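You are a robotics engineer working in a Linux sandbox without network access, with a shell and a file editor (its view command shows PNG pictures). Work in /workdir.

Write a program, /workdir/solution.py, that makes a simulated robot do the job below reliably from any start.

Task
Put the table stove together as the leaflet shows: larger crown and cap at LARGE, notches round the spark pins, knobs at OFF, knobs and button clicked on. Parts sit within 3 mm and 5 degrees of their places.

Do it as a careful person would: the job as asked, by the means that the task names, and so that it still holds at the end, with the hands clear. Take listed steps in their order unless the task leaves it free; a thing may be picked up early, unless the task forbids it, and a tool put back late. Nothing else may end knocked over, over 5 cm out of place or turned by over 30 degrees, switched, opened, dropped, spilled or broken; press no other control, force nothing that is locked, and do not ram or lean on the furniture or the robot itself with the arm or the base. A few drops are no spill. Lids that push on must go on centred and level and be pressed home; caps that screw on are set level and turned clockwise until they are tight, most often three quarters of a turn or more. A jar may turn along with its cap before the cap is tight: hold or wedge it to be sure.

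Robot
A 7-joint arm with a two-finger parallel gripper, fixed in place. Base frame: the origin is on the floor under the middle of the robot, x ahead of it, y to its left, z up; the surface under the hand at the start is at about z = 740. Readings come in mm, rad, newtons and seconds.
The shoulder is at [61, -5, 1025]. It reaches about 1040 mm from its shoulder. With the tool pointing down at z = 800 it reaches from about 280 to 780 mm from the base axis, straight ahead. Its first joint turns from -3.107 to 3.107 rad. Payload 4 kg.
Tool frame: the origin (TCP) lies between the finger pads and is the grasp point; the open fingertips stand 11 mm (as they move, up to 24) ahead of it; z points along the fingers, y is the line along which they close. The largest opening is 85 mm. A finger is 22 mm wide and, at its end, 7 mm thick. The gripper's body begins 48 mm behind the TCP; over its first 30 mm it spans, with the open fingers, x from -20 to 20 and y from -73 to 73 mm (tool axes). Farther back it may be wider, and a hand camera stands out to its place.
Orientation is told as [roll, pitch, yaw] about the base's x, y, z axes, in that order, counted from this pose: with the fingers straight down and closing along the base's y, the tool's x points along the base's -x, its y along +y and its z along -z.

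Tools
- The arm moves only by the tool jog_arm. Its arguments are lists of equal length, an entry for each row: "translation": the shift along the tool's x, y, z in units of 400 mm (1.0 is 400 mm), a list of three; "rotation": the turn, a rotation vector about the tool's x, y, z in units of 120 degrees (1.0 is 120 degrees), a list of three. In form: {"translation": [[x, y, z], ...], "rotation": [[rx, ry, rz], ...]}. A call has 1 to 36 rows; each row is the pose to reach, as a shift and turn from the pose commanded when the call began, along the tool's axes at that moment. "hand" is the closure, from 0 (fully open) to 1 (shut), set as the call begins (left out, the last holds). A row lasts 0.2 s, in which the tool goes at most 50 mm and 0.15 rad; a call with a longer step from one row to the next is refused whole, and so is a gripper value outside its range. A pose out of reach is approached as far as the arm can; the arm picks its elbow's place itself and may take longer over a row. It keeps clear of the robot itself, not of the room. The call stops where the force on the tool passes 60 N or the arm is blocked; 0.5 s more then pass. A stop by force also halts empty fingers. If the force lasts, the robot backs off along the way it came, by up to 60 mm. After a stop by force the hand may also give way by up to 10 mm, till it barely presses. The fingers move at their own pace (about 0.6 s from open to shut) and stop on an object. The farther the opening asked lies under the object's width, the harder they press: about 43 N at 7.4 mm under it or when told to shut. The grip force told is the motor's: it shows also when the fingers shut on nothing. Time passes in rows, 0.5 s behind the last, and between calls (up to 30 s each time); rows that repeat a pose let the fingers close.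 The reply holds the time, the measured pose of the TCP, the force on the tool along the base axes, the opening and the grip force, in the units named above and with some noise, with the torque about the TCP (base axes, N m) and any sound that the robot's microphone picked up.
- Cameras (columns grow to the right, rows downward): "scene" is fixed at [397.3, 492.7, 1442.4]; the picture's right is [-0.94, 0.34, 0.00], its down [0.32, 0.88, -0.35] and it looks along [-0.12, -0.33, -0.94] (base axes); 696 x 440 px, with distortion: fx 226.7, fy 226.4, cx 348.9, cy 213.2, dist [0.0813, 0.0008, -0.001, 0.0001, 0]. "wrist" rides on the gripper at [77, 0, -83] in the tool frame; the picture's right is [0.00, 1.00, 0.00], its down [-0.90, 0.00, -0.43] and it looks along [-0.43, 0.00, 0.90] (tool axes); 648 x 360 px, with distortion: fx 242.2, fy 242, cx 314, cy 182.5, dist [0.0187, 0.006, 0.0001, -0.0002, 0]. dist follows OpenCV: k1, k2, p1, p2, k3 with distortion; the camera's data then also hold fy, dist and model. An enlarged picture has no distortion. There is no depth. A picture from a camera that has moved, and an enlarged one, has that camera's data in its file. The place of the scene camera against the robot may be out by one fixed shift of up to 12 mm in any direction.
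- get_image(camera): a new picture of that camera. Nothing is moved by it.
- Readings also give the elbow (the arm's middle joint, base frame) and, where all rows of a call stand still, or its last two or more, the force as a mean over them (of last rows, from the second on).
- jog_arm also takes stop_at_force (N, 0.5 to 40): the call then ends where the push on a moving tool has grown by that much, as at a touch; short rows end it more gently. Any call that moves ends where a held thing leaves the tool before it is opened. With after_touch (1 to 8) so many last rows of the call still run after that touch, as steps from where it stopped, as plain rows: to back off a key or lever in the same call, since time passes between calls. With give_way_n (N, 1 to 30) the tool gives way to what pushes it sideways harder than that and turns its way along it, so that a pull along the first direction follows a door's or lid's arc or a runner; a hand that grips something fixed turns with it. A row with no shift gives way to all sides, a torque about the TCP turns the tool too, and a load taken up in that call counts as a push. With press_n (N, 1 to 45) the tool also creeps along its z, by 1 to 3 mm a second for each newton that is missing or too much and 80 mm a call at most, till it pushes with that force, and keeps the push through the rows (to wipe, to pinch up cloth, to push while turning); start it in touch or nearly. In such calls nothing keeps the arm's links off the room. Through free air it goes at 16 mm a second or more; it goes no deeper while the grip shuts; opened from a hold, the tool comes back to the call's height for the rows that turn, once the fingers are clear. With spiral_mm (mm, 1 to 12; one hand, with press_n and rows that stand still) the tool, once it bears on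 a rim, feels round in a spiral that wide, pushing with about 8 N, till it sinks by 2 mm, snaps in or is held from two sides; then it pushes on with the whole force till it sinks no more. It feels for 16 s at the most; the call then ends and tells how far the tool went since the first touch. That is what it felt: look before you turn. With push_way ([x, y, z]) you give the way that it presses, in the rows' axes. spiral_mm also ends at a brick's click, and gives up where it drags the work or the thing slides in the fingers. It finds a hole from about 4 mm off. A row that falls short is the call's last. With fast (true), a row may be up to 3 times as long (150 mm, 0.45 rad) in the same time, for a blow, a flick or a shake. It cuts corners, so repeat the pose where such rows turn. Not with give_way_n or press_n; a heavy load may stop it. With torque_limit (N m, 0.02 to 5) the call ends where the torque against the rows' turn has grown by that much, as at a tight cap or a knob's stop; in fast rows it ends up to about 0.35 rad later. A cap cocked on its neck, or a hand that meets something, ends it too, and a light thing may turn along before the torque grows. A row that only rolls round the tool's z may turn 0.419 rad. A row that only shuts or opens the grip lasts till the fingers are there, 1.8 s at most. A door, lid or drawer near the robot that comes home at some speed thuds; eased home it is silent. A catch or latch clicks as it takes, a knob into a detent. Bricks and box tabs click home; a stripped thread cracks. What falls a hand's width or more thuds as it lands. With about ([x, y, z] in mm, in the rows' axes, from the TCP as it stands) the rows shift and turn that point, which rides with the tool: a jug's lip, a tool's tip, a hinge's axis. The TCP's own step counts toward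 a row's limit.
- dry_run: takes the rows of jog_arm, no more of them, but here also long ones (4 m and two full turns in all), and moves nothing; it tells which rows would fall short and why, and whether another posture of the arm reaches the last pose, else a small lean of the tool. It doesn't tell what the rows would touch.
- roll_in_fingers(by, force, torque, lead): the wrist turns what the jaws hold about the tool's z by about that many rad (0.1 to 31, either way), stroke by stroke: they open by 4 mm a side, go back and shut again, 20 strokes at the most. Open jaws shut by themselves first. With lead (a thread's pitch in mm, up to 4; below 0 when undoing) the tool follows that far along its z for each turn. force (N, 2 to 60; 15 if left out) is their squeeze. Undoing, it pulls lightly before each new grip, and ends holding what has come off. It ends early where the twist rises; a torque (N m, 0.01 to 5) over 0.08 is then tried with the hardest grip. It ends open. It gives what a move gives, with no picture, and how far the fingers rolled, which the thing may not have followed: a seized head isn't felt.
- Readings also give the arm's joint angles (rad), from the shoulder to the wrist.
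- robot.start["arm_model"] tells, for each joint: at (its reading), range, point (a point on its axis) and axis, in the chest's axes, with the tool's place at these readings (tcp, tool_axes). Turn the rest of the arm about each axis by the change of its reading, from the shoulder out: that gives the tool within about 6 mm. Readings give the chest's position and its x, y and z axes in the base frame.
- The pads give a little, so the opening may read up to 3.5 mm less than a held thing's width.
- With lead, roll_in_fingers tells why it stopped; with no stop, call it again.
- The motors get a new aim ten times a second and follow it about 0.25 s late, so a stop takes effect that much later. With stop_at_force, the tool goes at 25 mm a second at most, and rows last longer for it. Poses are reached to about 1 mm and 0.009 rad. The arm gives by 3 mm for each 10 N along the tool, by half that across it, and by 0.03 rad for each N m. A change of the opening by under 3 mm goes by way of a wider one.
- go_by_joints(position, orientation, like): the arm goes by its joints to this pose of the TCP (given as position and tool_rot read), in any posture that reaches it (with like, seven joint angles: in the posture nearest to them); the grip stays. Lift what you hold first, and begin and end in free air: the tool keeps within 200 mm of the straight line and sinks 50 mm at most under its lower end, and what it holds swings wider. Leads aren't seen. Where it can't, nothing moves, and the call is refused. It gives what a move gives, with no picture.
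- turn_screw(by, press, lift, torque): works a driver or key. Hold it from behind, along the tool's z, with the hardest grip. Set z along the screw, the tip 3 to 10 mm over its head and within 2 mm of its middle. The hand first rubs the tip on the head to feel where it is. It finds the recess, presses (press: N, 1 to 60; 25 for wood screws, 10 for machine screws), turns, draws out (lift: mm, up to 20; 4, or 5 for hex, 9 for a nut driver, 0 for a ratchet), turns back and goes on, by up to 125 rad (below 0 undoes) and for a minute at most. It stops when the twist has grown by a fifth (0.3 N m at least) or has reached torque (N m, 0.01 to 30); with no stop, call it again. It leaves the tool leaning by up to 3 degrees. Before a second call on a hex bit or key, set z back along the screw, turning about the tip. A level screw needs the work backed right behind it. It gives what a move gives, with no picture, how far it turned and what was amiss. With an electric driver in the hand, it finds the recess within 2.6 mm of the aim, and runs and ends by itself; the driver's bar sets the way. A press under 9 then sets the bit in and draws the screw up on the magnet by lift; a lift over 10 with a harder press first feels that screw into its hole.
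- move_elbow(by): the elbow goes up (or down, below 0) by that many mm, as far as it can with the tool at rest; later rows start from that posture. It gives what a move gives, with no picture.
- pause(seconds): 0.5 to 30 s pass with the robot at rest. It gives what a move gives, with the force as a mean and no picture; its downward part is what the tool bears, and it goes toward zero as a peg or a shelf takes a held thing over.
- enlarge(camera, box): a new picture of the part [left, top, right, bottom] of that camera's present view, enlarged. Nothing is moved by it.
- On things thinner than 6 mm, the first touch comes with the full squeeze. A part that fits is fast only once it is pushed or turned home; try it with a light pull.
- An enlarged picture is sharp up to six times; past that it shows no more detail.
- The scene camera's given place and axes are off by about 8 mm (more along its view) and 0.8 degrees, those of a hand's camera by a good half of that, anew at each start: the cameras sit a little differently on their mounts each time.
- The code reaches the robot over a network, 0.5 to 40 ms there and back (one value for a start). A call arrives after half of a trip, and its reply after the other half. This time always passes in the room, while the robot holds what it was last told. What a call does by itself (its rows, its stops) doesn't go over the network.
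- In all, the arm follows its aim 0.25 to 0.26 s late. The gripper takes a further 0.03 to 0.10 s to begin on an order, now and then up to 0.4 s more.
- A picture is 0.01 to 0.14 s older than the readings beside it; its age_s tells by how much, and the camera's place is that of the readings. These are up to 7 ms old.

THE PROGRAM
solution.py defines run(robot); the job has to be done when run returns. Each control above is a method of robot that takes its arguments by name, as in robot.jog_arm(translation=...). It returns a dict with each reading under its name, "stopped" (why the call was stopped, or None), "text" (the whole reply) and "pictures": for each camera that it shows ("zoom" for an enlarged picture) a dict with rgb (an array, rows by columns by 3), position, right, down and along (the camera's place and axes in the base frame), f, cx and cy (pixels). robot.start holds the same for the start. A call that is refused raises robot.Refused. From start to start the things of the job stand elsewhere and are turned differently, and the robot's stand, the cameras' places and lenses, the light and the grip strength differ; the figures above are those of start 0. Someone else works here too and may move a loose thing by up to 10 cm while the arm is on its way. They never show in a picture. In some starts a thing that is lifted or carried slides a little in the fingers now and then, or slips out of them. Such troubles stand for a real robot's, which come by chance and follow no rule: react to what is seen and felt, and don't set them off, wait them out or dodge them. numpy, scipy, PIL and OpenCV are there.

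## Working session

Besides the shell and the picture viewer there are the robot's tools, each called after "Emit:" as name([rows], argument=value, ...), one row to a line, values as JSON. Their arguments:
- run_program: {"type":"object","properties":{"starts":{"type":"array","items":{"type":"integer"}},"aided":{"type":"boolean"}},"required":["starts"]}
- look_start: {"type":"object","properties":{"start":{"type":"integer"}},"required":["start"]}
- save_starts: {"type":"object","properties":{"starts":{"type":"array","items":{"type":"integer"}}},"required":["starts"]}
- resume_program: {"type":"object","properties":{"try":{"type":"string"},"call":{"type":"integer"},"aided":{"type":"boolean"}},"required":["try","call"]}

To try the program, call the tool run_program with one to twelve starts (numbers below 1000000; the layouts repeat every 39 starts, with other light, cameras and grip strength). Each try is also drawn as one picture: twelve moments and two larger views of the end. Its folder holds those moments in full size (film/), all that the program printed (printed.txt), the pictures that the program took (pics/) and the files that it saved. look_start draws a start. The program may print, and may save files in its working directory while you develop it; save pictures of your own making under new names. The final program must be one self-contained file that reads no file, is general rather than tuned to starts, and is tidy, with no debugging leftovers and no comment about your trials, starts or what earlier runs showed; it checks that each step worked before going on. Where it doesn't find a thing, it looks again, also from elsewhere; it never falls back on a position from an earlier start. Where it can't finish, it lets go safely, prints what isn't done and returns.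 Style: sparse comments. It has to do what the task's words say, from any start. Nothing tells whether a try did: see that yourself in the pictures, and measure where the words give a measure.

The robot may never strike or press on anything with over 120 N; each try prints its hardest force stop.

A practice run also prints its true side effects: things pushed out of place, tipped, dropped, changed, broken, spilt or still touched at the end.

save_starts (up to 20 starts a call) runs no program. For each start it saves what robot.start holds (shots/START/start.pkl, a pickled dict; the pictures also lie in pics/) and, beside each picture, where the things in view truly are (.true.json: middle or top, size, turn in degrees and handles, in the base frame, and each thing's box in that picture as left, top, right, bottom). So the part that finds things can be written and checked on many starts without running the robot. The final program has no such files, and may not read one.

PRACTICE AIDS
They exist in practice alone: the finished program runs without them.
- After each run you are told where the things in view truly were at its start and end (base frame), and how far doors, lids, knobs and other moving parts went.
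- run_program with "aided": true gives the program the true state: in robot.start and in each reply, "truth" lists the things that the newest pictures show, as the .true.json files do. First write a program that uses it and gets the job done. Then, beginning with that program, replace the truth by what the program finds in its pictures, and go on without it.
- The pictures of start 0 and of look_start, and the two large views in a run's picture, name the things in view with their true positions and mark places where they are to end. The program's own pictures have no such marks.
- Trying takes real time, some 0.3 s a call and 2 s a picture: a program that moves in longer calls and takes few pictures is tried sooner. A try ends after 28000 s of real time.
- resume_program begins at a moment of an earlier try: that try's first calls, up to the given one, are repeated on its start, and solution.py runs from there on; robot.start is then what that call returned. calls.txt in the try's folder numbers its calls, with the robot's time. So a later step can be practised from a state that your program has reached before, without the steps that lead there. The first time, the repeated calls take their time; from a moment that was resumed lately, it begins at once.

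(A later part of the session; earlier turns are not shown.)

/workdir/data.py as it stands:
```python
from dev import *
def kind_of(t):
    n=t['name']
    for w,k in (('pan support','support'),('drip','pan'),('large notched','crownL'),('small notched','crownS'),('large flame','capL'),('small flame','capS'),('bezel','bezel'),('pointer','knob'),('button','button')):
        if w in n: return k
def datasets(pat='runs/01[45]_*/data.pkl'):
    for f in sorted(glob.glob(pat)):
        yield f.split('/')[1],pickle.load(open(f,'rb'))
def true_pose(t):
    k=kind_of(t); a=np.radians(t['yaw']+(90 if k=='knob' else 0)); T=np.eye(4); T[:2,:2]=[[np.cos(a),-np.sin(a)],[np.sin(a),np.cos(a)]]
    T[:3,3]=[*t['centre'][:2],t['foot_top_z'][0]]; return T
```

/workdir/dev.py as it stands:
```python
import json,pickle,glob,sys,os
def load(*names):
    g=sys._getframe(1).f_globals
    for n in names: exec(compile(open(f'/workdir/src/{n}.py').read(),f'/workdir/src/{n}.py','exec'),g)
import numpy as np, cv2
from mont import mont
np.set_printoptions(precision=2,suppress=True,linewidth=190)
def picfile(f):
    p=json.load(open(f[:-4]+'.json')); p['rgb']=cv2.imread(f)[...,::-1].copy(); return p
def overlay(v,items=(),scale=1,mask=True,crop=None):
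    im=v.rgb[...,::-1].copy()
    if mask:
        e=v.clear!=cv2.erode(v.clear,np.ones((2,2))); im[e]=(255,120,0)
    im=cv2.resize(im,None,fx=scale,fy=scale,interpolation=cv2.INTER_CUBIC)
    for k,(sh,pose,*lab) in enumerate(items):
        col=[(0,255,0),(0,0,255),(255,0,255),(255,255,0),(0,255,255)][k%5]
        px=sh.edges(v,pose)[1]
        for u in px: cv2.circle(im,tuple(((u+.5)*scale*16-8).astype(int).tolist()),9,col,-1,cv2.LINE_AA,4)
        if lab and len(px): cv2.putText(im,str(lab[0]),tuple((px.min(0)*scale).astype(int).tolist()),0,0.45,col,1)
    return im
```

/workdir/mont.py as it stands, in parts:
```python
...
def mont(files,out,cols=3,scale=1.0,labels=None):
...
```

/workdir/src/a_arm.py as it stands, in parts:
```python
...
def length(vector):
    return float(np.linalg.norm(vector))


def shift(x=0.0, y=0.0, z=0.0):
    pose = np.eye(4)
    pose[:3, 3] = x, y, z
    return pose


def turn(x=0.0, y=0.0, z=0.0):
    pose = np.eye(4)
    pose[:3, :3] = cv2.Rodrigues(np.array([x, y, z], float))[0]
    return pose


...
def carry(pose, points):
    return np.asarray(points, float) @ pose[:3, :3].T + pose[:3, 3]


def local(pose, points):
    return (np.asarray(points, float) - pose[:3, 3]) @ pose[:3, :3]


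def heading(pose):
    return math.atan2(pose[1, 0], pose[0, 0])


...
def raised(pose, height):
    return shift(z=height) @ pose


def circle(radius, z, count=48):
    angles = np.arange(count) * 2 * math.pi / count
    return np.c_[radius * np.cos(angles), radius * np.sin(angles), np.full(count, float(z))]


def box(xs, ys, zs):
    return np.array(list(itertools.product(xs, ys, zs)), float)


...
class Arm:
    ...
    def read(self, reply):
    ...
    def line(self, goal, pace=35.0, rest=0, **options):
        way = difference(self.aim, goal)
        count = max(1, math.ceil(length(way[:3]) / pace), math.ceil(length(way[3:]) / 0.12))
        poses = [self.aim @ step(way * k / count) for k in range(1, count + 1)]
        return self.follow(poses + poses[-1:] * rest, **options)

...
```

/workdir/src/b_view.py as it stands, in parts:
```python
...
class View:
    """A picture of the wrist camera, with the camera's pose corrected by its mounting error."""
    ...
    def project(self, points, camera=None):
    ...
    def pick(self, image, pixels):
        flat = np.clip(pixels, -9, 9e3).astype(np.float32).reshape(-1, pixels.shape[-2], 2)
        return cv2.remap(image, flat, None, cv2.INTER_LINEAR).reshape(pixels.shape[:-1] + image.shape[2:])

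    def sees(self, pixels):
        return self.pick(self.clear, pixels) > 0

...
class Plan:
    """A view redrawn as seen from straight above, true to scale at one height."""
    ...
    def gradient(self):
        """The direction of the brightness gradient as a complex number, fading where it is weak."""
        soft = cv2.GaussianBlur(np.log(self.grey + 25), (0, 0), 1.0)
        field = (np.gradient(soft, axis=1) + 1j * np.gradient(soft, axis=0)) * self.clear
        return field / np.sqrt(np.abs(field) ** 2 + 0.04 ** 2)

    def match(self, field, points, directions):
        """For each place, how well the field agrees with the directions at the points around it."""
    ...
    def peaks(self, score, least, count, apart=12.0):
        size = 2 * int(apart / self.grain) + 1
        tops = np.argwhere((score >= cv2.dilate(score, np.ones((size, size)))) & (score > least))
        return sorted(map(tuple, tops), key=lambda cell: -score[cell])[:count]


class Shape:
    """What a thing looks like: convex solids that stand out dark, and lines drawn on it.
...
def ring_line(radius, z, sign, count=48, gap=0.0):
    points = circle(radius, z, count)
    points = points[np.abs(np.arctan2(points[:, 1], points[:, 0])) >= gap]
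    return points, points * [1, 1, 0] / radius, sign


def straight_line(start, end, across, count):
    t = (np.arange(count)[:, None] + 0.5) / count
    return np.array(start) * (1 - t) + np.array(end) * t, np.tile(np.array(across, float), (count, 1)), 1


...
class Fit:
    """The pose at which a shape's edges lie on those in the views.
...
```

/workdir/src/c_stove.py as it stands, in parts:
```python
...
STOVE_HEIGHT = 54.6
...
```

View /workdir/v/b.png

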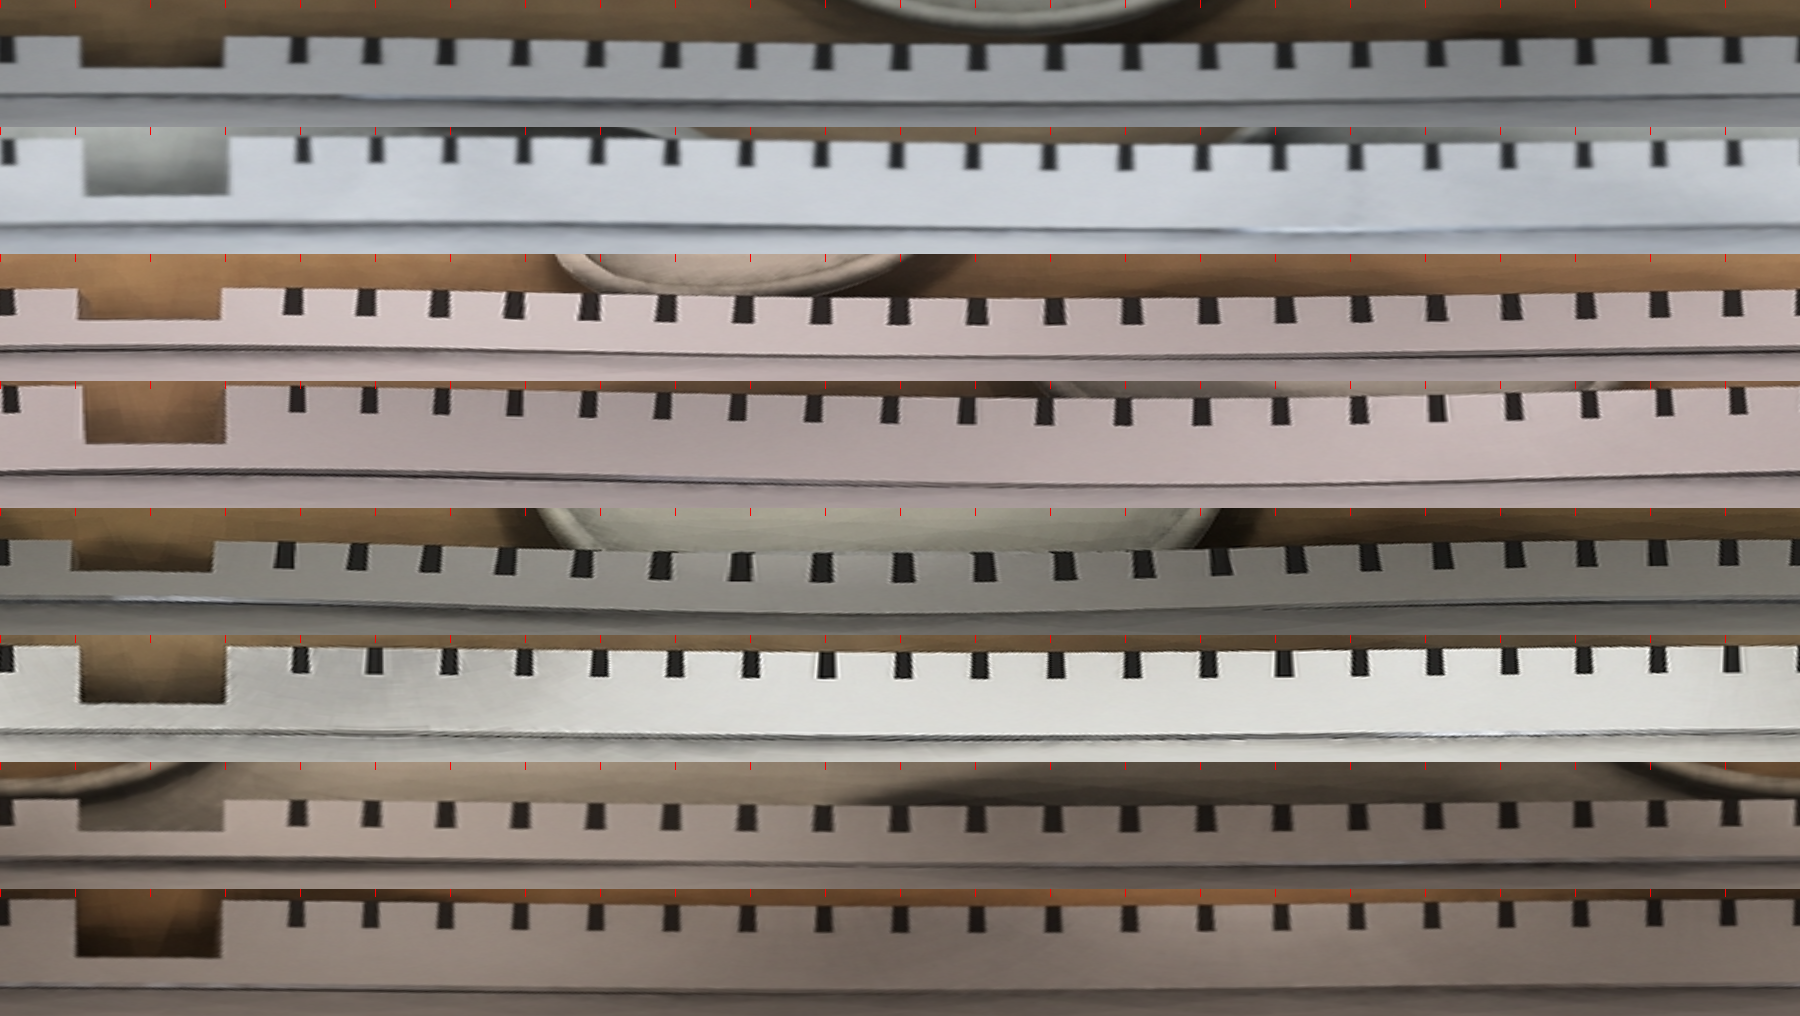

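```bash
cd /workdir; cat > src/d_parts.py <<'E'


# ---------------------------------------------------------------- the parts

def lathe(*profile, count=72):
    return np.concatenate([circle(radius, z, count) for radius, z in profile])


def quarters(points):
    return [carry(turn(z=k * math.pi / 2), points) for k in range(4)]


def polar(radii, degrees, z):
    return np.array([[r * math.cos(a), r * math.sin(a), z] for r in radii for a in np.radians(degrees)])


def joined(lines):
    return tuple(np.concatenate([line[k] for line in lines]) for k in (0, 1)) + (lines[0][2],)


def turned_line(line, angle):
    return carry(turn(z=angle), line[0]), carry(turn(z=angle), line[1]), line[2]


class Kind:
    """A kind of part. Its outline finds it from afar, its shape measures it from near."""
    period = 0.0            # the turn after which it looks the same; 0 if round
    contrast = 1.6          # how much lighter than its dark points its light points are at least
    grain = 1.5

    def tone(self, view, pose):
        light, dark = (view.project(carry(pose, points)) for points in (self.light, self.dark))
        light, dark = (view.pick(view.grey, pixels)[view.sees(pixels)] for pixels in (light, dark))
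        return (np.median(light) + 10) / (np.median(dark) + 10) if len(light) and len(dark) else 0.0

    def turned_as_seen(self, view, pose):
        return pose

    def guesses(self, view, middle, half, count):
        """Poses near the middle, at its height, where the view shows something like the outline."""
        level = self.outline[0][0, 2]
        plan = Plan(view, middle + [0, 0, level], half, self.grain)
        field = plan.gradient()
        angles = np.arange(0, self.period, 0.06) if self.period < math.pi and self.period else [0.0]
        scores = []
        for angle in angles:
            points, across, sign = turned_line(self.outline, angle)
            directions = across[:, 0] + 1j * across[:, 1]
            scores.append(plan.match(field, points, directions * sign) if sign else
                          plan.match(field ** 2 / (np.abs(field) + 1e-6), points, directions ** 2))
        return [shift(*plan.points[cell] - [0, 0, level]) @ turn(z=angles[np.argmax([s[cell] for s in scores])])
                for cell in plan.peaks(np.max(scores, 0), 0.25, count)]

    def recognise(self, view, guess, search=4.0):
        """The fit of this kind near the guess in one view, with its score 0 if it looks wrong."""
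        fit = Fit(self.rough, guess, [view], [4, 4, 1.5, 0.03, 0.03, 0.06], search)
        if fit.score > 0.3:
            fit = Fit(self.shape, self.turned_as_seen(view, fit.pose), [view], [1, 1, 2, 0.05, 0.05, 0.05], 1.5)
        if fit.sight < 0.5 or self.tone(view, fit.pose) < self.contrast:
            fit.score = 0.0
        return fit


class Pan(Kind):
    name, radius, height = 'drip pan', 57.0, 14.0
    shape = rough = Shape([lathe((53.3, 0), (56.9, 13.7))], [ring_line(28.8, 0.7, -1, 96)])
    outline = ring_line(56.9, 13, 1, 96)
    dark, light = lathe((37, 2), (46, 2), count=12), lathe((8, 0), (18, 0), count=8)


class Crown(Kind):
    period, height, contrast = 2 * math.pi, 20.0, 1.15
    SLOTS = np.arange(30, 331, 15)

    def __init__(self, size, radius):
        self.name, self.radius = f'{size} crown', radius
        sides = [straight_line((radius - 3.3, 0.75 * s, 20), (radius - 0.5, 0.75 * s, 20), (0, s, 0), 3) for s in (1, -1)]
        slots = sides + [straight_line((radius - 4, -0.3, 20), (radius - 4, 0.3, 20), (-1, 0, 0), 1)]
        self.outline = joined([ring_line(radius, 20, 0, 64), ring_line(16, 20, 0, 32)])
        self.rough = Shape(lines=[self.outline])
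        self.shape = Shape(lines=[joined([turned_line(line, a) for a in np.radians(self.SLOTS) for line in slots]),
                                  ring_line(radius, 20, 0, 72, gap=0.3), ring_line(16.5, 20, 0, 36)])
        self.dark, self.light = polar([radius - 2], self.SLOTS, 20), polar([radius - 2], self.SLOTS + 7.5, 20)

    def turned_as_seen(self, view, pose):
        pixels = view.project(carry(pose, polar(self.radius - np.arange(1.2, 3.3), np.arange(360), 20)))
        ring = np.log(view.pick(view.grey, pixels).reshape(-1, 360).mean(0) + 10)
        slot = np.minimum(np.roll(ring, 6), np.roll(ring, -6)) - ring
        slot = np.clip(slot, 0, np.percentile(slot, 85))
        votes = sum(np.roll(slot, -angle) for angle in self.SLOTS)
        return pose @ turn(z=math.radians(np.argmax(votes + np.roll(votes, 1) + np.roll(votes, -1))))


class Cap(Kind):
    height = 11.2

    def __init__(self, size, radius):
        self.name, self.radius = f'{size} cap', radius
        self.shape = self.rough = Shape([lathe((radius, 4.5), (radius, 10.2), (radius - 1, 11.2))])
        self.outline = ring_line(radius, 9, 1, 64)
        self.dark, self.light = lathe((8, 11), (20, 11), count=12), circle(radius + 9, 8, 24)


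class Support(Kind):
    name, radius, height, period, grain = 'pan support', 120.0, 46.1, math.pi / 2, 2.5
    shape = rough = Shape(quarters(box((77.3, 84.7), (-84, 84), (14.6, 23.1)))
                          + quarters(box((37.5, 84.5), (-2.7, 2.7), (38.8, 46.1)))
                          + quarters(box((77.3, 84.5), (-2.7, 2.7), (23.1, 38.8)))
                          + quarters(lathe((4.7, 0), (4.7, 15), count=12) + [81, 81, 0]))
    outline = joined([turned_line(straight_line((81 + 5 * s, -75, 19), (81 + 5 * s, 75, 19), (s, 0, 0), 30), a)
                      for s in (1, -1) for a in np.arange(4) * math.pi / 2])
    dark = np.concatenate(quarters(box((81,), (-60, -30, 30, 60), (19,))))
    light = np.concatenate(quarters(box((64, 98), (-45, 45), (19,))))


class Bezel(Kind):
    name, radius, height, contrast = 'knob bezel', 20.3, 4.8, 0.0
    outline = joined([ring_line(20.25, 4.8, 0, 72), ring_line(7.3, 4.8, 0, 32)])
    shape = rough = Shape(lines=[ring_line(20.25, 4.8, 0, 96), ring_line(7.55, 4.8, 0, 36)])
    dark = light = circle(14, 4.8, 8)


class Knob(Kind):
    name, radius, height, period = 'knob', 16.5, 25.0, 2 * math.pi
    rough = Shape([lathe((16.5, 0), (16.5, 13.4), (15.5, 14.4))])
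    shape = Shape(rough.solids + [box((-15.2, 15.2), (-3.5, 3.5), (14, 24.6))],
                  [joined([straight_line((3.6, 1.35 * s, 25.2), (14, 1.35 * s, 25.2), (0, -s, 0), 20) for s in (1, -1)]
                          + [straight_line((x, -1, 25.2), (x, 1, 25.2), (s, 0, 0), 4) for x, s in ((2.95, 1), (14.6, -1))])])
    outline = ring_line(16.5, 12, 1, 48)
    dark, light = polar([10], range(60, 301, 30), 14), polar(range(5, 14, 2), [0], 25)

    def turned_as_seen(self, view, pose):
        def tones(degrees):
            points = polar(range(5, 14, 2), np.arange(0, 360, 2) + degrees, 25)
            return view.pick(view.grey, view.project(carry(pose, points))).reshape(-1, 180)
        mark = np.median(tones(0) - np.maximum(tones(25), tones(-25)), 0)
        return pose @ turn(z=math.radians(2 * np.argmax(sum(np.roll(mark, k) for k in range(-3, 4)))))


class Button(Kind):
    name, radius, height, contrast = 'spark button', 9.0, 13.6, 1.9
    shape = rough = Shape([lathe((9, 0), (9, 12.3), (7.7, 13.6))])
    outline = ring_line(9, 10, 1, 32)

    def tone(self, view, pose):
        colours = view.pick(view.rgb, view.project(carry(pose, lathe((4, 13.6), (8.2, 12), count=12)))) + 10.0
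        return np.percentile(colours[:, 0] / colours[:, 1:].max(1), 70)


PAN, SUPPORT, BEZEL, KNOB, BUTTON = Pan(), Support(), Bezel(), Knob(), Button()
CROWNS = {'large': Crown('large', 29.0), 'small': Crown('small', 25.0)}
CAPS = {'large': Cap('large', 30.0), 'small': Cap('small', 26.0)}
KINDS = [PAN, *CROWNS.values(), *CAPS.values(), SUPPORT, BEZEL, KNOB, BUTTON]
E
cat >> data.py <<'E'
def kinds(g): return dict(pan=g['PAN'],support=g['SUPPORT'],crownL=g['CROWNS']['large'],crownS=g['CROWNS']['small'],capL=g['CAPS']['large'],capS=g['CAPS']['small'],bezel=g['BEZEL'],knob=g['KNOB'],button=g['BUTTON'])
E
cat > t6.py <<'E'
from data import *
load('a_arm','b_view','c_stove','d_parts')
import time,collections
K=kinds(globals()); true=collections.defaultdict(list); false=collections.defaultdict(list); t0=time.time(); nv=0
for name,d in list(datasets())[int(sys.argv[1])::2]:
    st=d['stove']; TH=[t for t in d['truth'] if kind_of(t)]; found=collections.defaultdict(list)
    for i,(tag,p,tool,op) in enumerate(d['rec']):
        if tag!='survey': continue
        v=View(p,d['mount'],tool,op); nv+=1
        mid=np.r_[v.eye[:2],st[2,3]-52]
        for kn,k in K.items():
            for g in k.guesses(v,mid,300,6):
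                f=k.recognise(v,g)
                hit=[j for j,t in enumerate(TH) if kind_of(t)==kn and length(f.pose[:2,3]-t['centre'][:2])<7]
                if hit: found[hit[0]].append(f.score)
                elif f.score>0.4:
                    near=[kind_of(t) for t in TH if length(f.pose[:2,3]-t['centre'][:2])<12]
                    false[kn].append((round(f.score,2),near[0] if near else local(st,f.pose[:3,3])[:2].round().tolist()))
    for j,t in enumerate(TH):
        b=max(found[j],default=-1); true[kind_of(t)].append(round(b,2))
        if b<0.5: print(name,kind_of(t),local(st,t['centre']).round(),found[j])
for k in K: print(k,sorted(true[k]),'\n   false',len(false[k]),sorted(false[k],key=lambda x:-x[0])[:7])
print((time.time()-t0)/nv)
E
export OMP_NUM_THREADS=1; (python3 t6.py 0 > v/o1.txt &  python3 t6.py 1 > v/o2.txt; wait); cat v/o1.txt v/o2.txt
```

```text
014_start1 crownS [307. 187. -45.] [0.0]
pan [0.91, 0.91, 0.91, 0.96, 0.99, 0.99, 1.0, 1.0, 1.0, 1.0] 
   false 0 []
support [0.96, 0.96, 0.98, 0.99, 0.99, 0.99, 0.99, 1.0, 1.0, 1.0] 
   false 8 [(0.52, [-445.0, 83.0]), (0.52, [-440.0, 108.0]), (0.49, [-450.0, 51.0]), (0.49, [-466.0, 29.0]), (0.48, [-457.0, 88.0]), (0.47, [-468.0, 71.0]), (0.43, [529.0, 103.0])]
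crownL [0.89, 0.92, 0.93, 0.93, 0.96] 
   false 0 []
crownS [0.0, 0.84, 0.93, 0.94, 0.95] 
   false 0 []
capL [0.95, 1.0, 1.0, 1.0, 1.0] 
   false 11 [(0.67, 'capS'), (0.64, 'capS'), (0.57, 'capS'), (0.54, 'capS'), (0.52, 'capS'), (0.51, 'capS'), (0.5, 'capS')]
capS [0.84, 1.0, 1.0, 1.0, 1.0] 
   false 12 [(0.58, 'bezel'), (0.53, 'bezel'), (0.51, 'capL'), (0.5, 'bezel'), (0.47, 'capL'), (0.47, 'bezel'), (0.45, 'knob')]
bezel [0.74, 0.74, 0.77, 0.82, 0.82, 0.86, 0.89, 0.91, 0.92, 0.95] 
   false 37 [(0.64, 'knob'), (0.58, [135.0, 297.0]), (0.58, 'knob'), (0.54, [134.0, 54.0]), (0.54, 'crownS'), (0.53, 'knob'), (0.51, 'knob')]
knob [0.93, 0.94, 0.94, 0.95, 0.97, 0.99, 1.0, 1.0, 1.0, 1.0] 
   false 6 [(0.67, [146.0, 284.0]), (0.55, [-371.0, 13.0]), (0.48, 'knob'), (0.46, [195.0, 303.0]), (0.42, [-454.0, -7.0]), (0.4, 'knob')]
button [0.83, 0.88, 1.0, 1.0, 1.0] 
   false 0 []
1.0138892459869384
015_start24 crownS [280. 107. -41.] [0.0]
pan [0.92, 0.94, 0.95, 0.97, 0.98, 0.99, 1.0, 1.0, 1.0, 1.0] 
   false 0 []
support [0.97, 0.98, 0.99, 0.99, 0.99, 1.0, 1.0, 1.0, 1.0, 1.0] 
   false 2 [(0.55, [464.0, 46.0]), (0.48, [447.0, 102.0])]
crownL [0.94, 0.95, 0.95, 0.96, 0.96] 
   false 0 []
crownS [0.0, 0.93, 0.94, 0.95, 0.96] 
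   false 0 []
capL [0.9, 0.91, 1.0, 1.0, 1.0] 
   false 13 [(0.74, 'capS'), (0.68, 'capS'), (0.64, 'capS'), (0.61, 'capS'), (0.61, 'capS'), (0.6, 'capS'), (0.56, 'capS')]
capS [0.83, 0.92, 1.0, 1.0, 1.0] 
   false 6 [(0.59, [-332.0, 166.0]), (0.57, 'knob'), (0.55, 'knob'), (0.48, 'knob'), (0.41, [-5.0, -304.0]), (0.41, [252.0, -272.0])]
bezel [0.77, 0.82, 0.87, 0.88, 0.9, 0.9, 0.92, 0.92, 0.97, 0.98] 
   false 42 [(0.8, 'bezel'), (0.73, 'bezel'), (0.63, 'knob'), (0.59, 'knob'), (0.58, 'crownS'), (0.57, 'knob'), (0.56, 'knob')]
knob [0.9, 0.91, 0.96, 0.97, 0.97, 1.0, 1.0, 1.0, 1.0, 1.0] 
   false 9 [(0.8, 'button'), (0.64, 'knob'), (0.59, [-435.0, 145.0]), (0.58, [-376.0, 7.0]), (0.53, [-376.0, -0.0]), (0.51, 'knob'), (0.48, 'knob')]
button [0.83, 0.96, 1.0, 1.0, 1.0] 
   false 1 [(0.42, [359.0, -89.0])]
1.0255372428894043
```

```bash
cd /workdir; cat > src/e_world.py <<'E'


# ---------------------------------------------------------------- the table and what stands on it

TRAY_FLOOR, TRAY_RIM = 3.7, 11.0
TRAY_EDGE = [(-150, -175, 9), (150, -175, 9), (150, 175, 9), (-150, 175, 9), (-150, -175, 9)]
LEAFLET_EDGE = [(-210, 96, 265), (-210, -96, 0), (210, -96, 0), (210, 96, 265)]


def find_sheet(views, frame, corners, around, within):
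    """The pose of a pale tray or leaflet, by its edge against the wood. Searches x, y and turn."""
    corners = np.array(corners, float)
    middle = corners[:4].mean(0)
    points, outward = [], []
    for a, b in zip(corners, corners[1:]):
        points += [a + (b - a) * t for t in np.linspace(0.08, 0.92, 12)]
        outward += [((a + b) / 2 - middle) / length((a + b) / 2 - middle)] * 12
    points, outward = np.array(points), np.array(outward)
    colours = [cv2.GaussianBlur(np.log(view.rgb + np.float32(12)), (0, 0), 0.8) for view in views]
    best, within = np.array(around, float), np.array(within, float)
    for pace, band in ((7.0, 8.0), (2.0, 3.5), (0.7, 2.0)):
        paces = np.array([pace, pace, pace / 250])
        ticks = [b + np.arange(-w, w + 1e-6, p) for b, w, p in zip(best, within, paces)]
        places = box(ticks[0], ticks[1], [0])
        scores = np.zeros((len(ticks[2]), len(places)))
        for row, angle in zip(scores, ticks[2]):
            sides = carry(turn(z=angle), np.stack([points + band * outward, points - band * outward]))
            for view, colour in zip(views, colours):
                pixels = view.project(carry(frame, sides[:, None] + places[:, None]))
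                brown = view.pick(colour[..., 0] - colour[..., 2], pixels)
                row += (np.clip(brown[0] - brown[1], -0.4, 0.4) * view.sees(pixels).all(0)).sum(1)
        k, i = np.unravel_index(scores.argmax(), scores.shape)
        best, within = np.r_[places[i, :2], ticks[2][k]], 1.5 * paces
    return frame @ shift(*best[:2]) @ turn(z=best[2]) if scores.max() > 4 else None
E
cat > t7.py <<'E'
from data import *
load('a_arm','b_view','c_stove','d_parts','e_world')
import time
ims=[]
def dots(v,im,T,C):
    C=np.array(C,float)
    for a,b in zip(C,C[1:]):
        for u in v.project(carry(T,a+(b-a)*np.linspace(0,1,30)[:,None])): cv2.circle(im,tuple(u.round().astype(int).tolist()),1,(0,255,0),-1)
for name,d in datasets():
    t0=time.time(); st=d['stove']; tb=raised(st,-STOVE_HEIGHT)
    V=[View(p,d['mount'],tool,op) for tag,p,tool,op in d['rec'] if tag in('survey','cal')]
    S=[find_sheet(V[-5:],tb,TRAY_EDGE,(s*400,0,0),(63,84,.112)) for s in(-1,1)]+[find_sheet(V,tb,LEAFLET_EDGE,(0,320,0),(140,98,.196))]
    out=[]
    for T,w in zip(S,('large burner','small burner','leaflet')):
        t=[t for t in d['truth'] if w in t['name']]
        out.append(None if T is None else (np.r_[T[:2,3]-t[0]['centre'][:2],math.degrees(heading(T))-t[0]['yaw']].round(1).tolist() if t else '?'))
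    print(name,out,round(time.time()-t0,1))
    if len(ims)<6:
        for v in (V[-5],V[-1],V[2]):
            im=overlay(v)
            for T,C in zip(S,(TRAY_EDGE,TRAY_EDGE,LEAFLET_EDGE)): dots(v,im,T,C)
            ims.append(im)
mont(ims,'v/b.png',3)
E
python3 t7.py
```

```text
014_start1 [[-0.8, -0.3, -0.0], [-0.2, 0.4, 0.1], [1.9, -13.6, -0.3]] 1.8
014_start11 [[-0.3, -0.1, -0.0], [0.9, 0.6, 0.1], [2.9, 10.8, -0.3]] 1.8
014_start16 [[-0.4, -2.5, 0.5], [0.4, -1.3, 0.5], [2.9, 11.9, 0.4]] 1.8
014_start22 [[-1.0, 0.2, -0.2], [-1.9, -0.5, 0.2], [-20.4, 19.1, 0.4]] 1.8
015_start10 [[-0.7, -0.5, -0.0], [-0.2, -0.3, 0.1], [1.7, 10.7, -0.1]] 2.0
015_start24 [[0.1, 0.1, 0.2], [0.4, 0.9, 0.2], [3.6, 11.5, 0.3]] 1.9
015_start25 [[-1.4, -0.3, 0.3], [0.2, 0.2, 0.1], [2.1, 2.9, 0.1]] 1.8
015_start34 [[-0.6, 0.3, 0.0], [-0.1, 1.2, -0.0], [1.7, -10.3, -0.6]] 1.8
015_start37 [[-0.2, -0.7, -0.1], [-0.0, 0.4, 0.1], [0.9, 2.3, -0.2]] 1.8
015_start6 [[0.3, -0.8, -0.1], [-1.0, -0.5, -0.1], [-1.5, 3.2, -0.4]] 1.9
```

View /workdir/v/b.png

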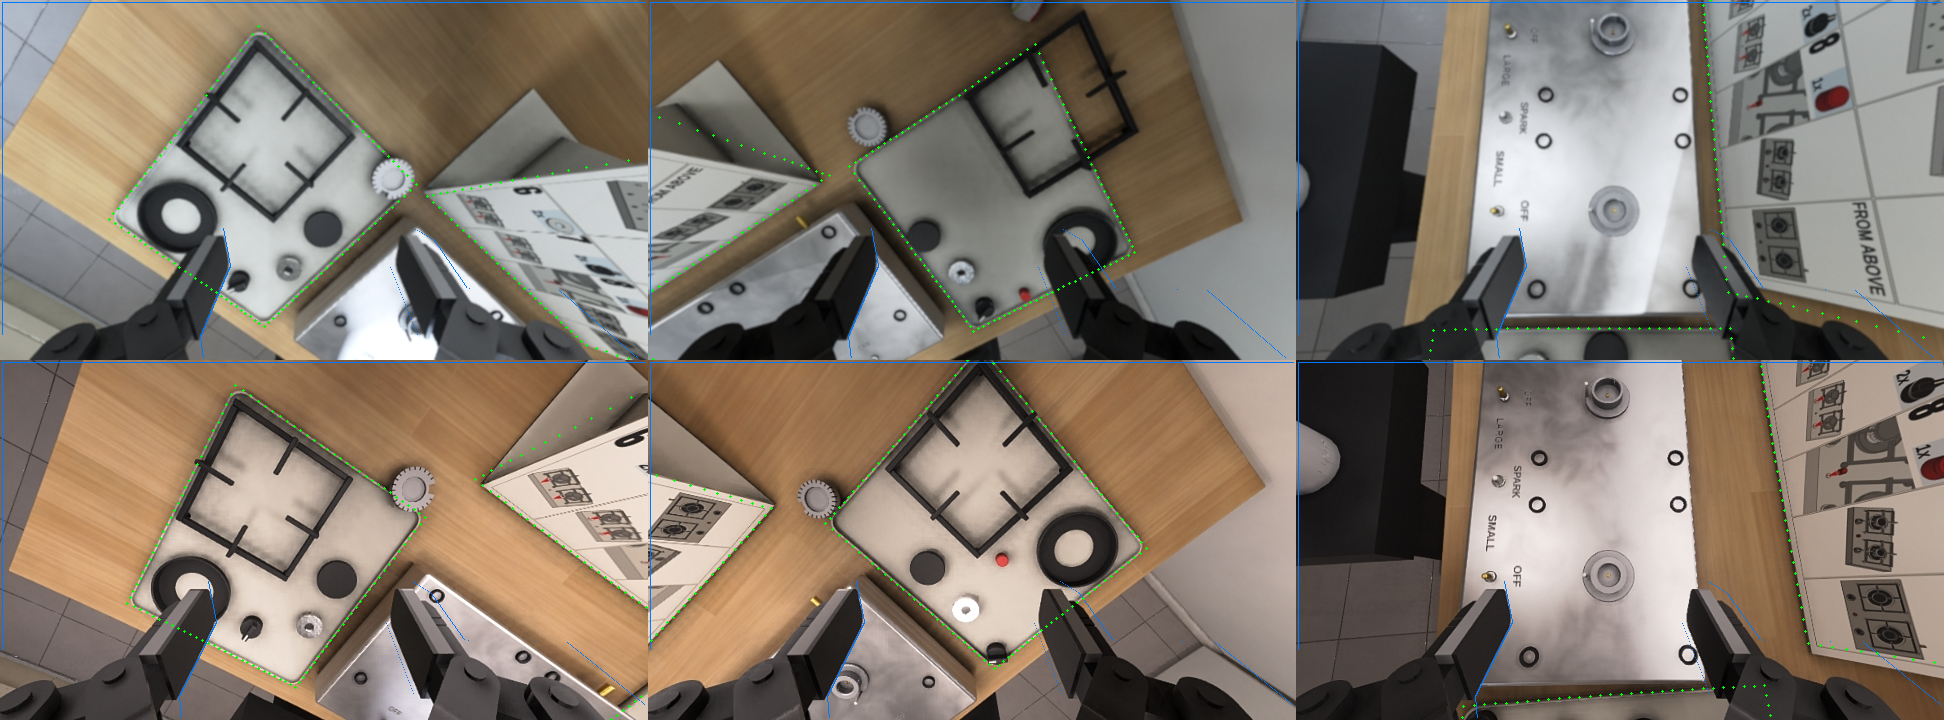

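```bash
cd /workdir; sed -i 's/LEAFLET_EDGE = .*/LEAFLET_EDGE = [(-210, 38, 265), (-210, -96, 0), (210, -96, 0), (210, 38, 265)]/' src/e_world.py; python3 t7.py
```

```text
014_start1 [[-0.8, -0.3, -0.0], [-0.2, 0.4, 0.1], [1.8, 2.4, -0.6]] 1.9
014_start11 [[-0.3, -0.1, -0.0], [0.9, 0.6, 0.1], [2.4, 1.5, -0.2]] 1.7
014_start16 [[-0.4, -2.5, 0.5], [0.4, -1.3, 0.5], [3.2, 2.9, 0.5]] 1.8
014_start22 [[-1.0, 0.2, -0.2], [-1.9, -0.5, 0.2], [-20.4, 19.1, 0.4]] 1.7
015_start10 [[-0.7, -0.5, -0.0], [-0.2, -0.3, 0.1], [1.2, -0.4, -0.1]] 1.9
015_start24 [[0.1, 0.1, 0.2], [0.4, 0.9, 0.2], [2.9, 0.8, 0.4]] 1.9
015_start25 [[-1.4, -0.3, 0.3], [0.2, 0.2, 0.1], [1.3, 0.0, 0.1]] 1.8
015_start34 [[-0.6, 0.3, 0.0], [-0.1, 1.2, -0.0], [1.6, 0.5, -0.5]] 1.9
015_start37 [[-0.2, -0.7, -0.1], [-0.0, 0.4, 0.1], [0.9, -0.5, -0.1]] 1.9
015_start6 [[0.3, -0.8, -0.1], [-1.0, -0.5, -0.1], [1.2, 1.0, -0.4]] 1.9
```

View /workdir/v/b.png

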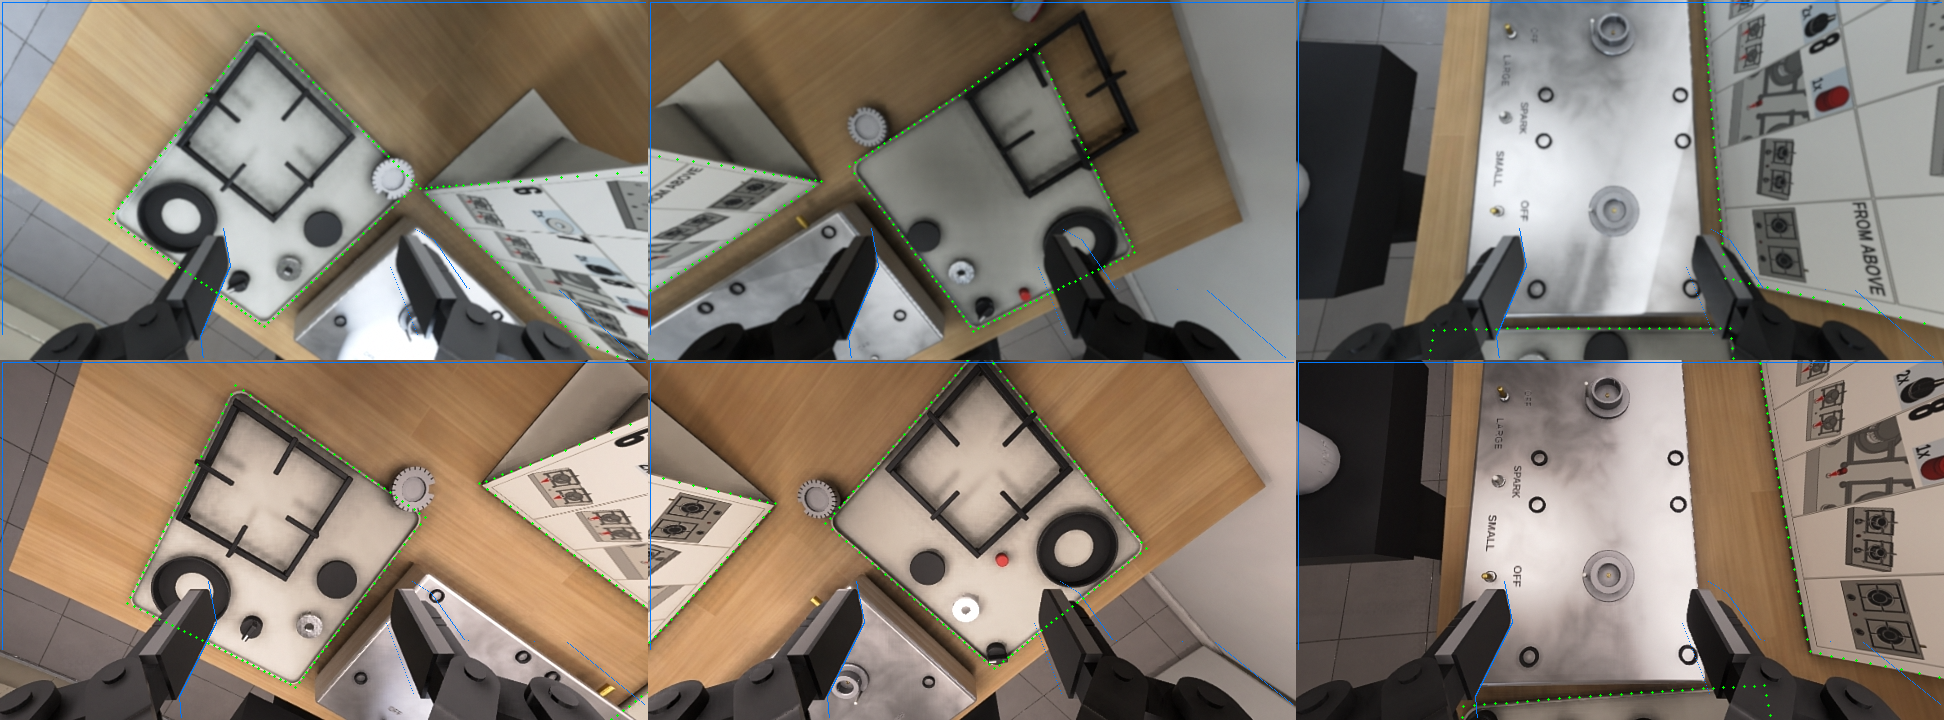

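```bash
cd /workdir; python3 - <<'E'
s=open('src/e_world.py').read()
s=s.replace('''TRAY_EDGE = [(-150, -175, 9), (150, -175, 9), (150, 175, 9), (-150, 175, 9), (-150, -175, 9)]
LEAFLET_EDGE = [(-210, 38, 265), (-210, -96, 0), (210, -96, 0), (210, 38, 265)]
''','''TRAY_EDGE = joined([straight_line((150 * s, -150, 9), (150 * s, 150, 9), (s, 0, 0), 12) for s in (1, -1)]
                   + [straight_line((-125, 175 * s, 9), (125, 175 * s, 9), (0, s, 0), 12) for s in (1, -1)])
LEAFLET_EDGE = joined([straight_line((210 * s, -96, 0), (210 * s, y, z), (s, 0, 0), 10)
                       for s in (1, -1) for y, z in ((38, 265), (50, 0))]
                      + [straight_line((-210, -96, 0), (210, -96, 0), (0, -1, 0), 16)])
''')
i=s.index("    corners = np.array(corners"); j=s.index("    colours = [")
s=s[:i]+"    points, outward, _ = edge\n"+s[j:]
s=s.replace("def find_sheet(views, frame, corners,","def find_sheet(views, frame, edge,")
open('src/e_world.py','w').write(s)
s=open('t7.py').read()
i=s.index("    C=np.array(C"); j=s.index("for name,d")
s=s[:i]+"    for u in v.project(carry(T,C[0])): cv2.circle(im,tuple(u.round().astype(int).tolist()),1,(0,255,0),-1)\n"+s[j:]
s=s.replace("if len(ims)<6:","if '22' in name:").replace("(V[-5],V[-1],V[2])","(V[-5],V[-1],V[2],V[0],V[4],V[-2])")
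open('t7.py','w').write(s)
E
python3 t7.py
```

```text
014_start1 [[-0.8, -0.3, -0.0], [-0.2, 0.4, 0.3], [1.7, 1.5, -0.3]] 2.4
014_start11 [[-0.3, -0.1, -0.2], [0.9, 0.6, 0.1], [3.1, 1.2, -0.2]] 2.3
014_start16 [[-0.4, -1.8, 0.4], [0.4, -1.3, 0.5], [3.2, 2.9, 0.6]] 2.3
014_start22 [[-1.5, 0.7, -0.3], [-2.0, -0.5, -0.0], [0.7, 0.7, 0.4]] 2.4
015_start10 [[-0.7, -0.5, 0.2], [-0.2, -0.3, 0.2], [1.2, -0.4, -0.0]] 2.7
015_start24 [[0.1, -0.2, 0.0], [0.4, 0.9, 0.3], [2.9, 0.8, 0.4]] 2.6
015_start25 [[-1.4, -1.0, -0.2], [0.2, -0.1, -0.0], [1.9, 0.3, 0.1]] 2.8
015_start34 [[-0.6, 0.3, -0.1], [-0.1, 1.2, -0.0], [1.6, 0.5, -0.5]] 2.6
015_start37 [[-0.2, -0.7, 0.0], [-0.0, 0.4, 0.1], [1.6, -0.5, -0.1]] 2.8
015_start6 [[0.3, -0.8, -0.1], [-1.0, -0.5, 0.1], [1.2, 1.0, -0.4]] 2.5
```

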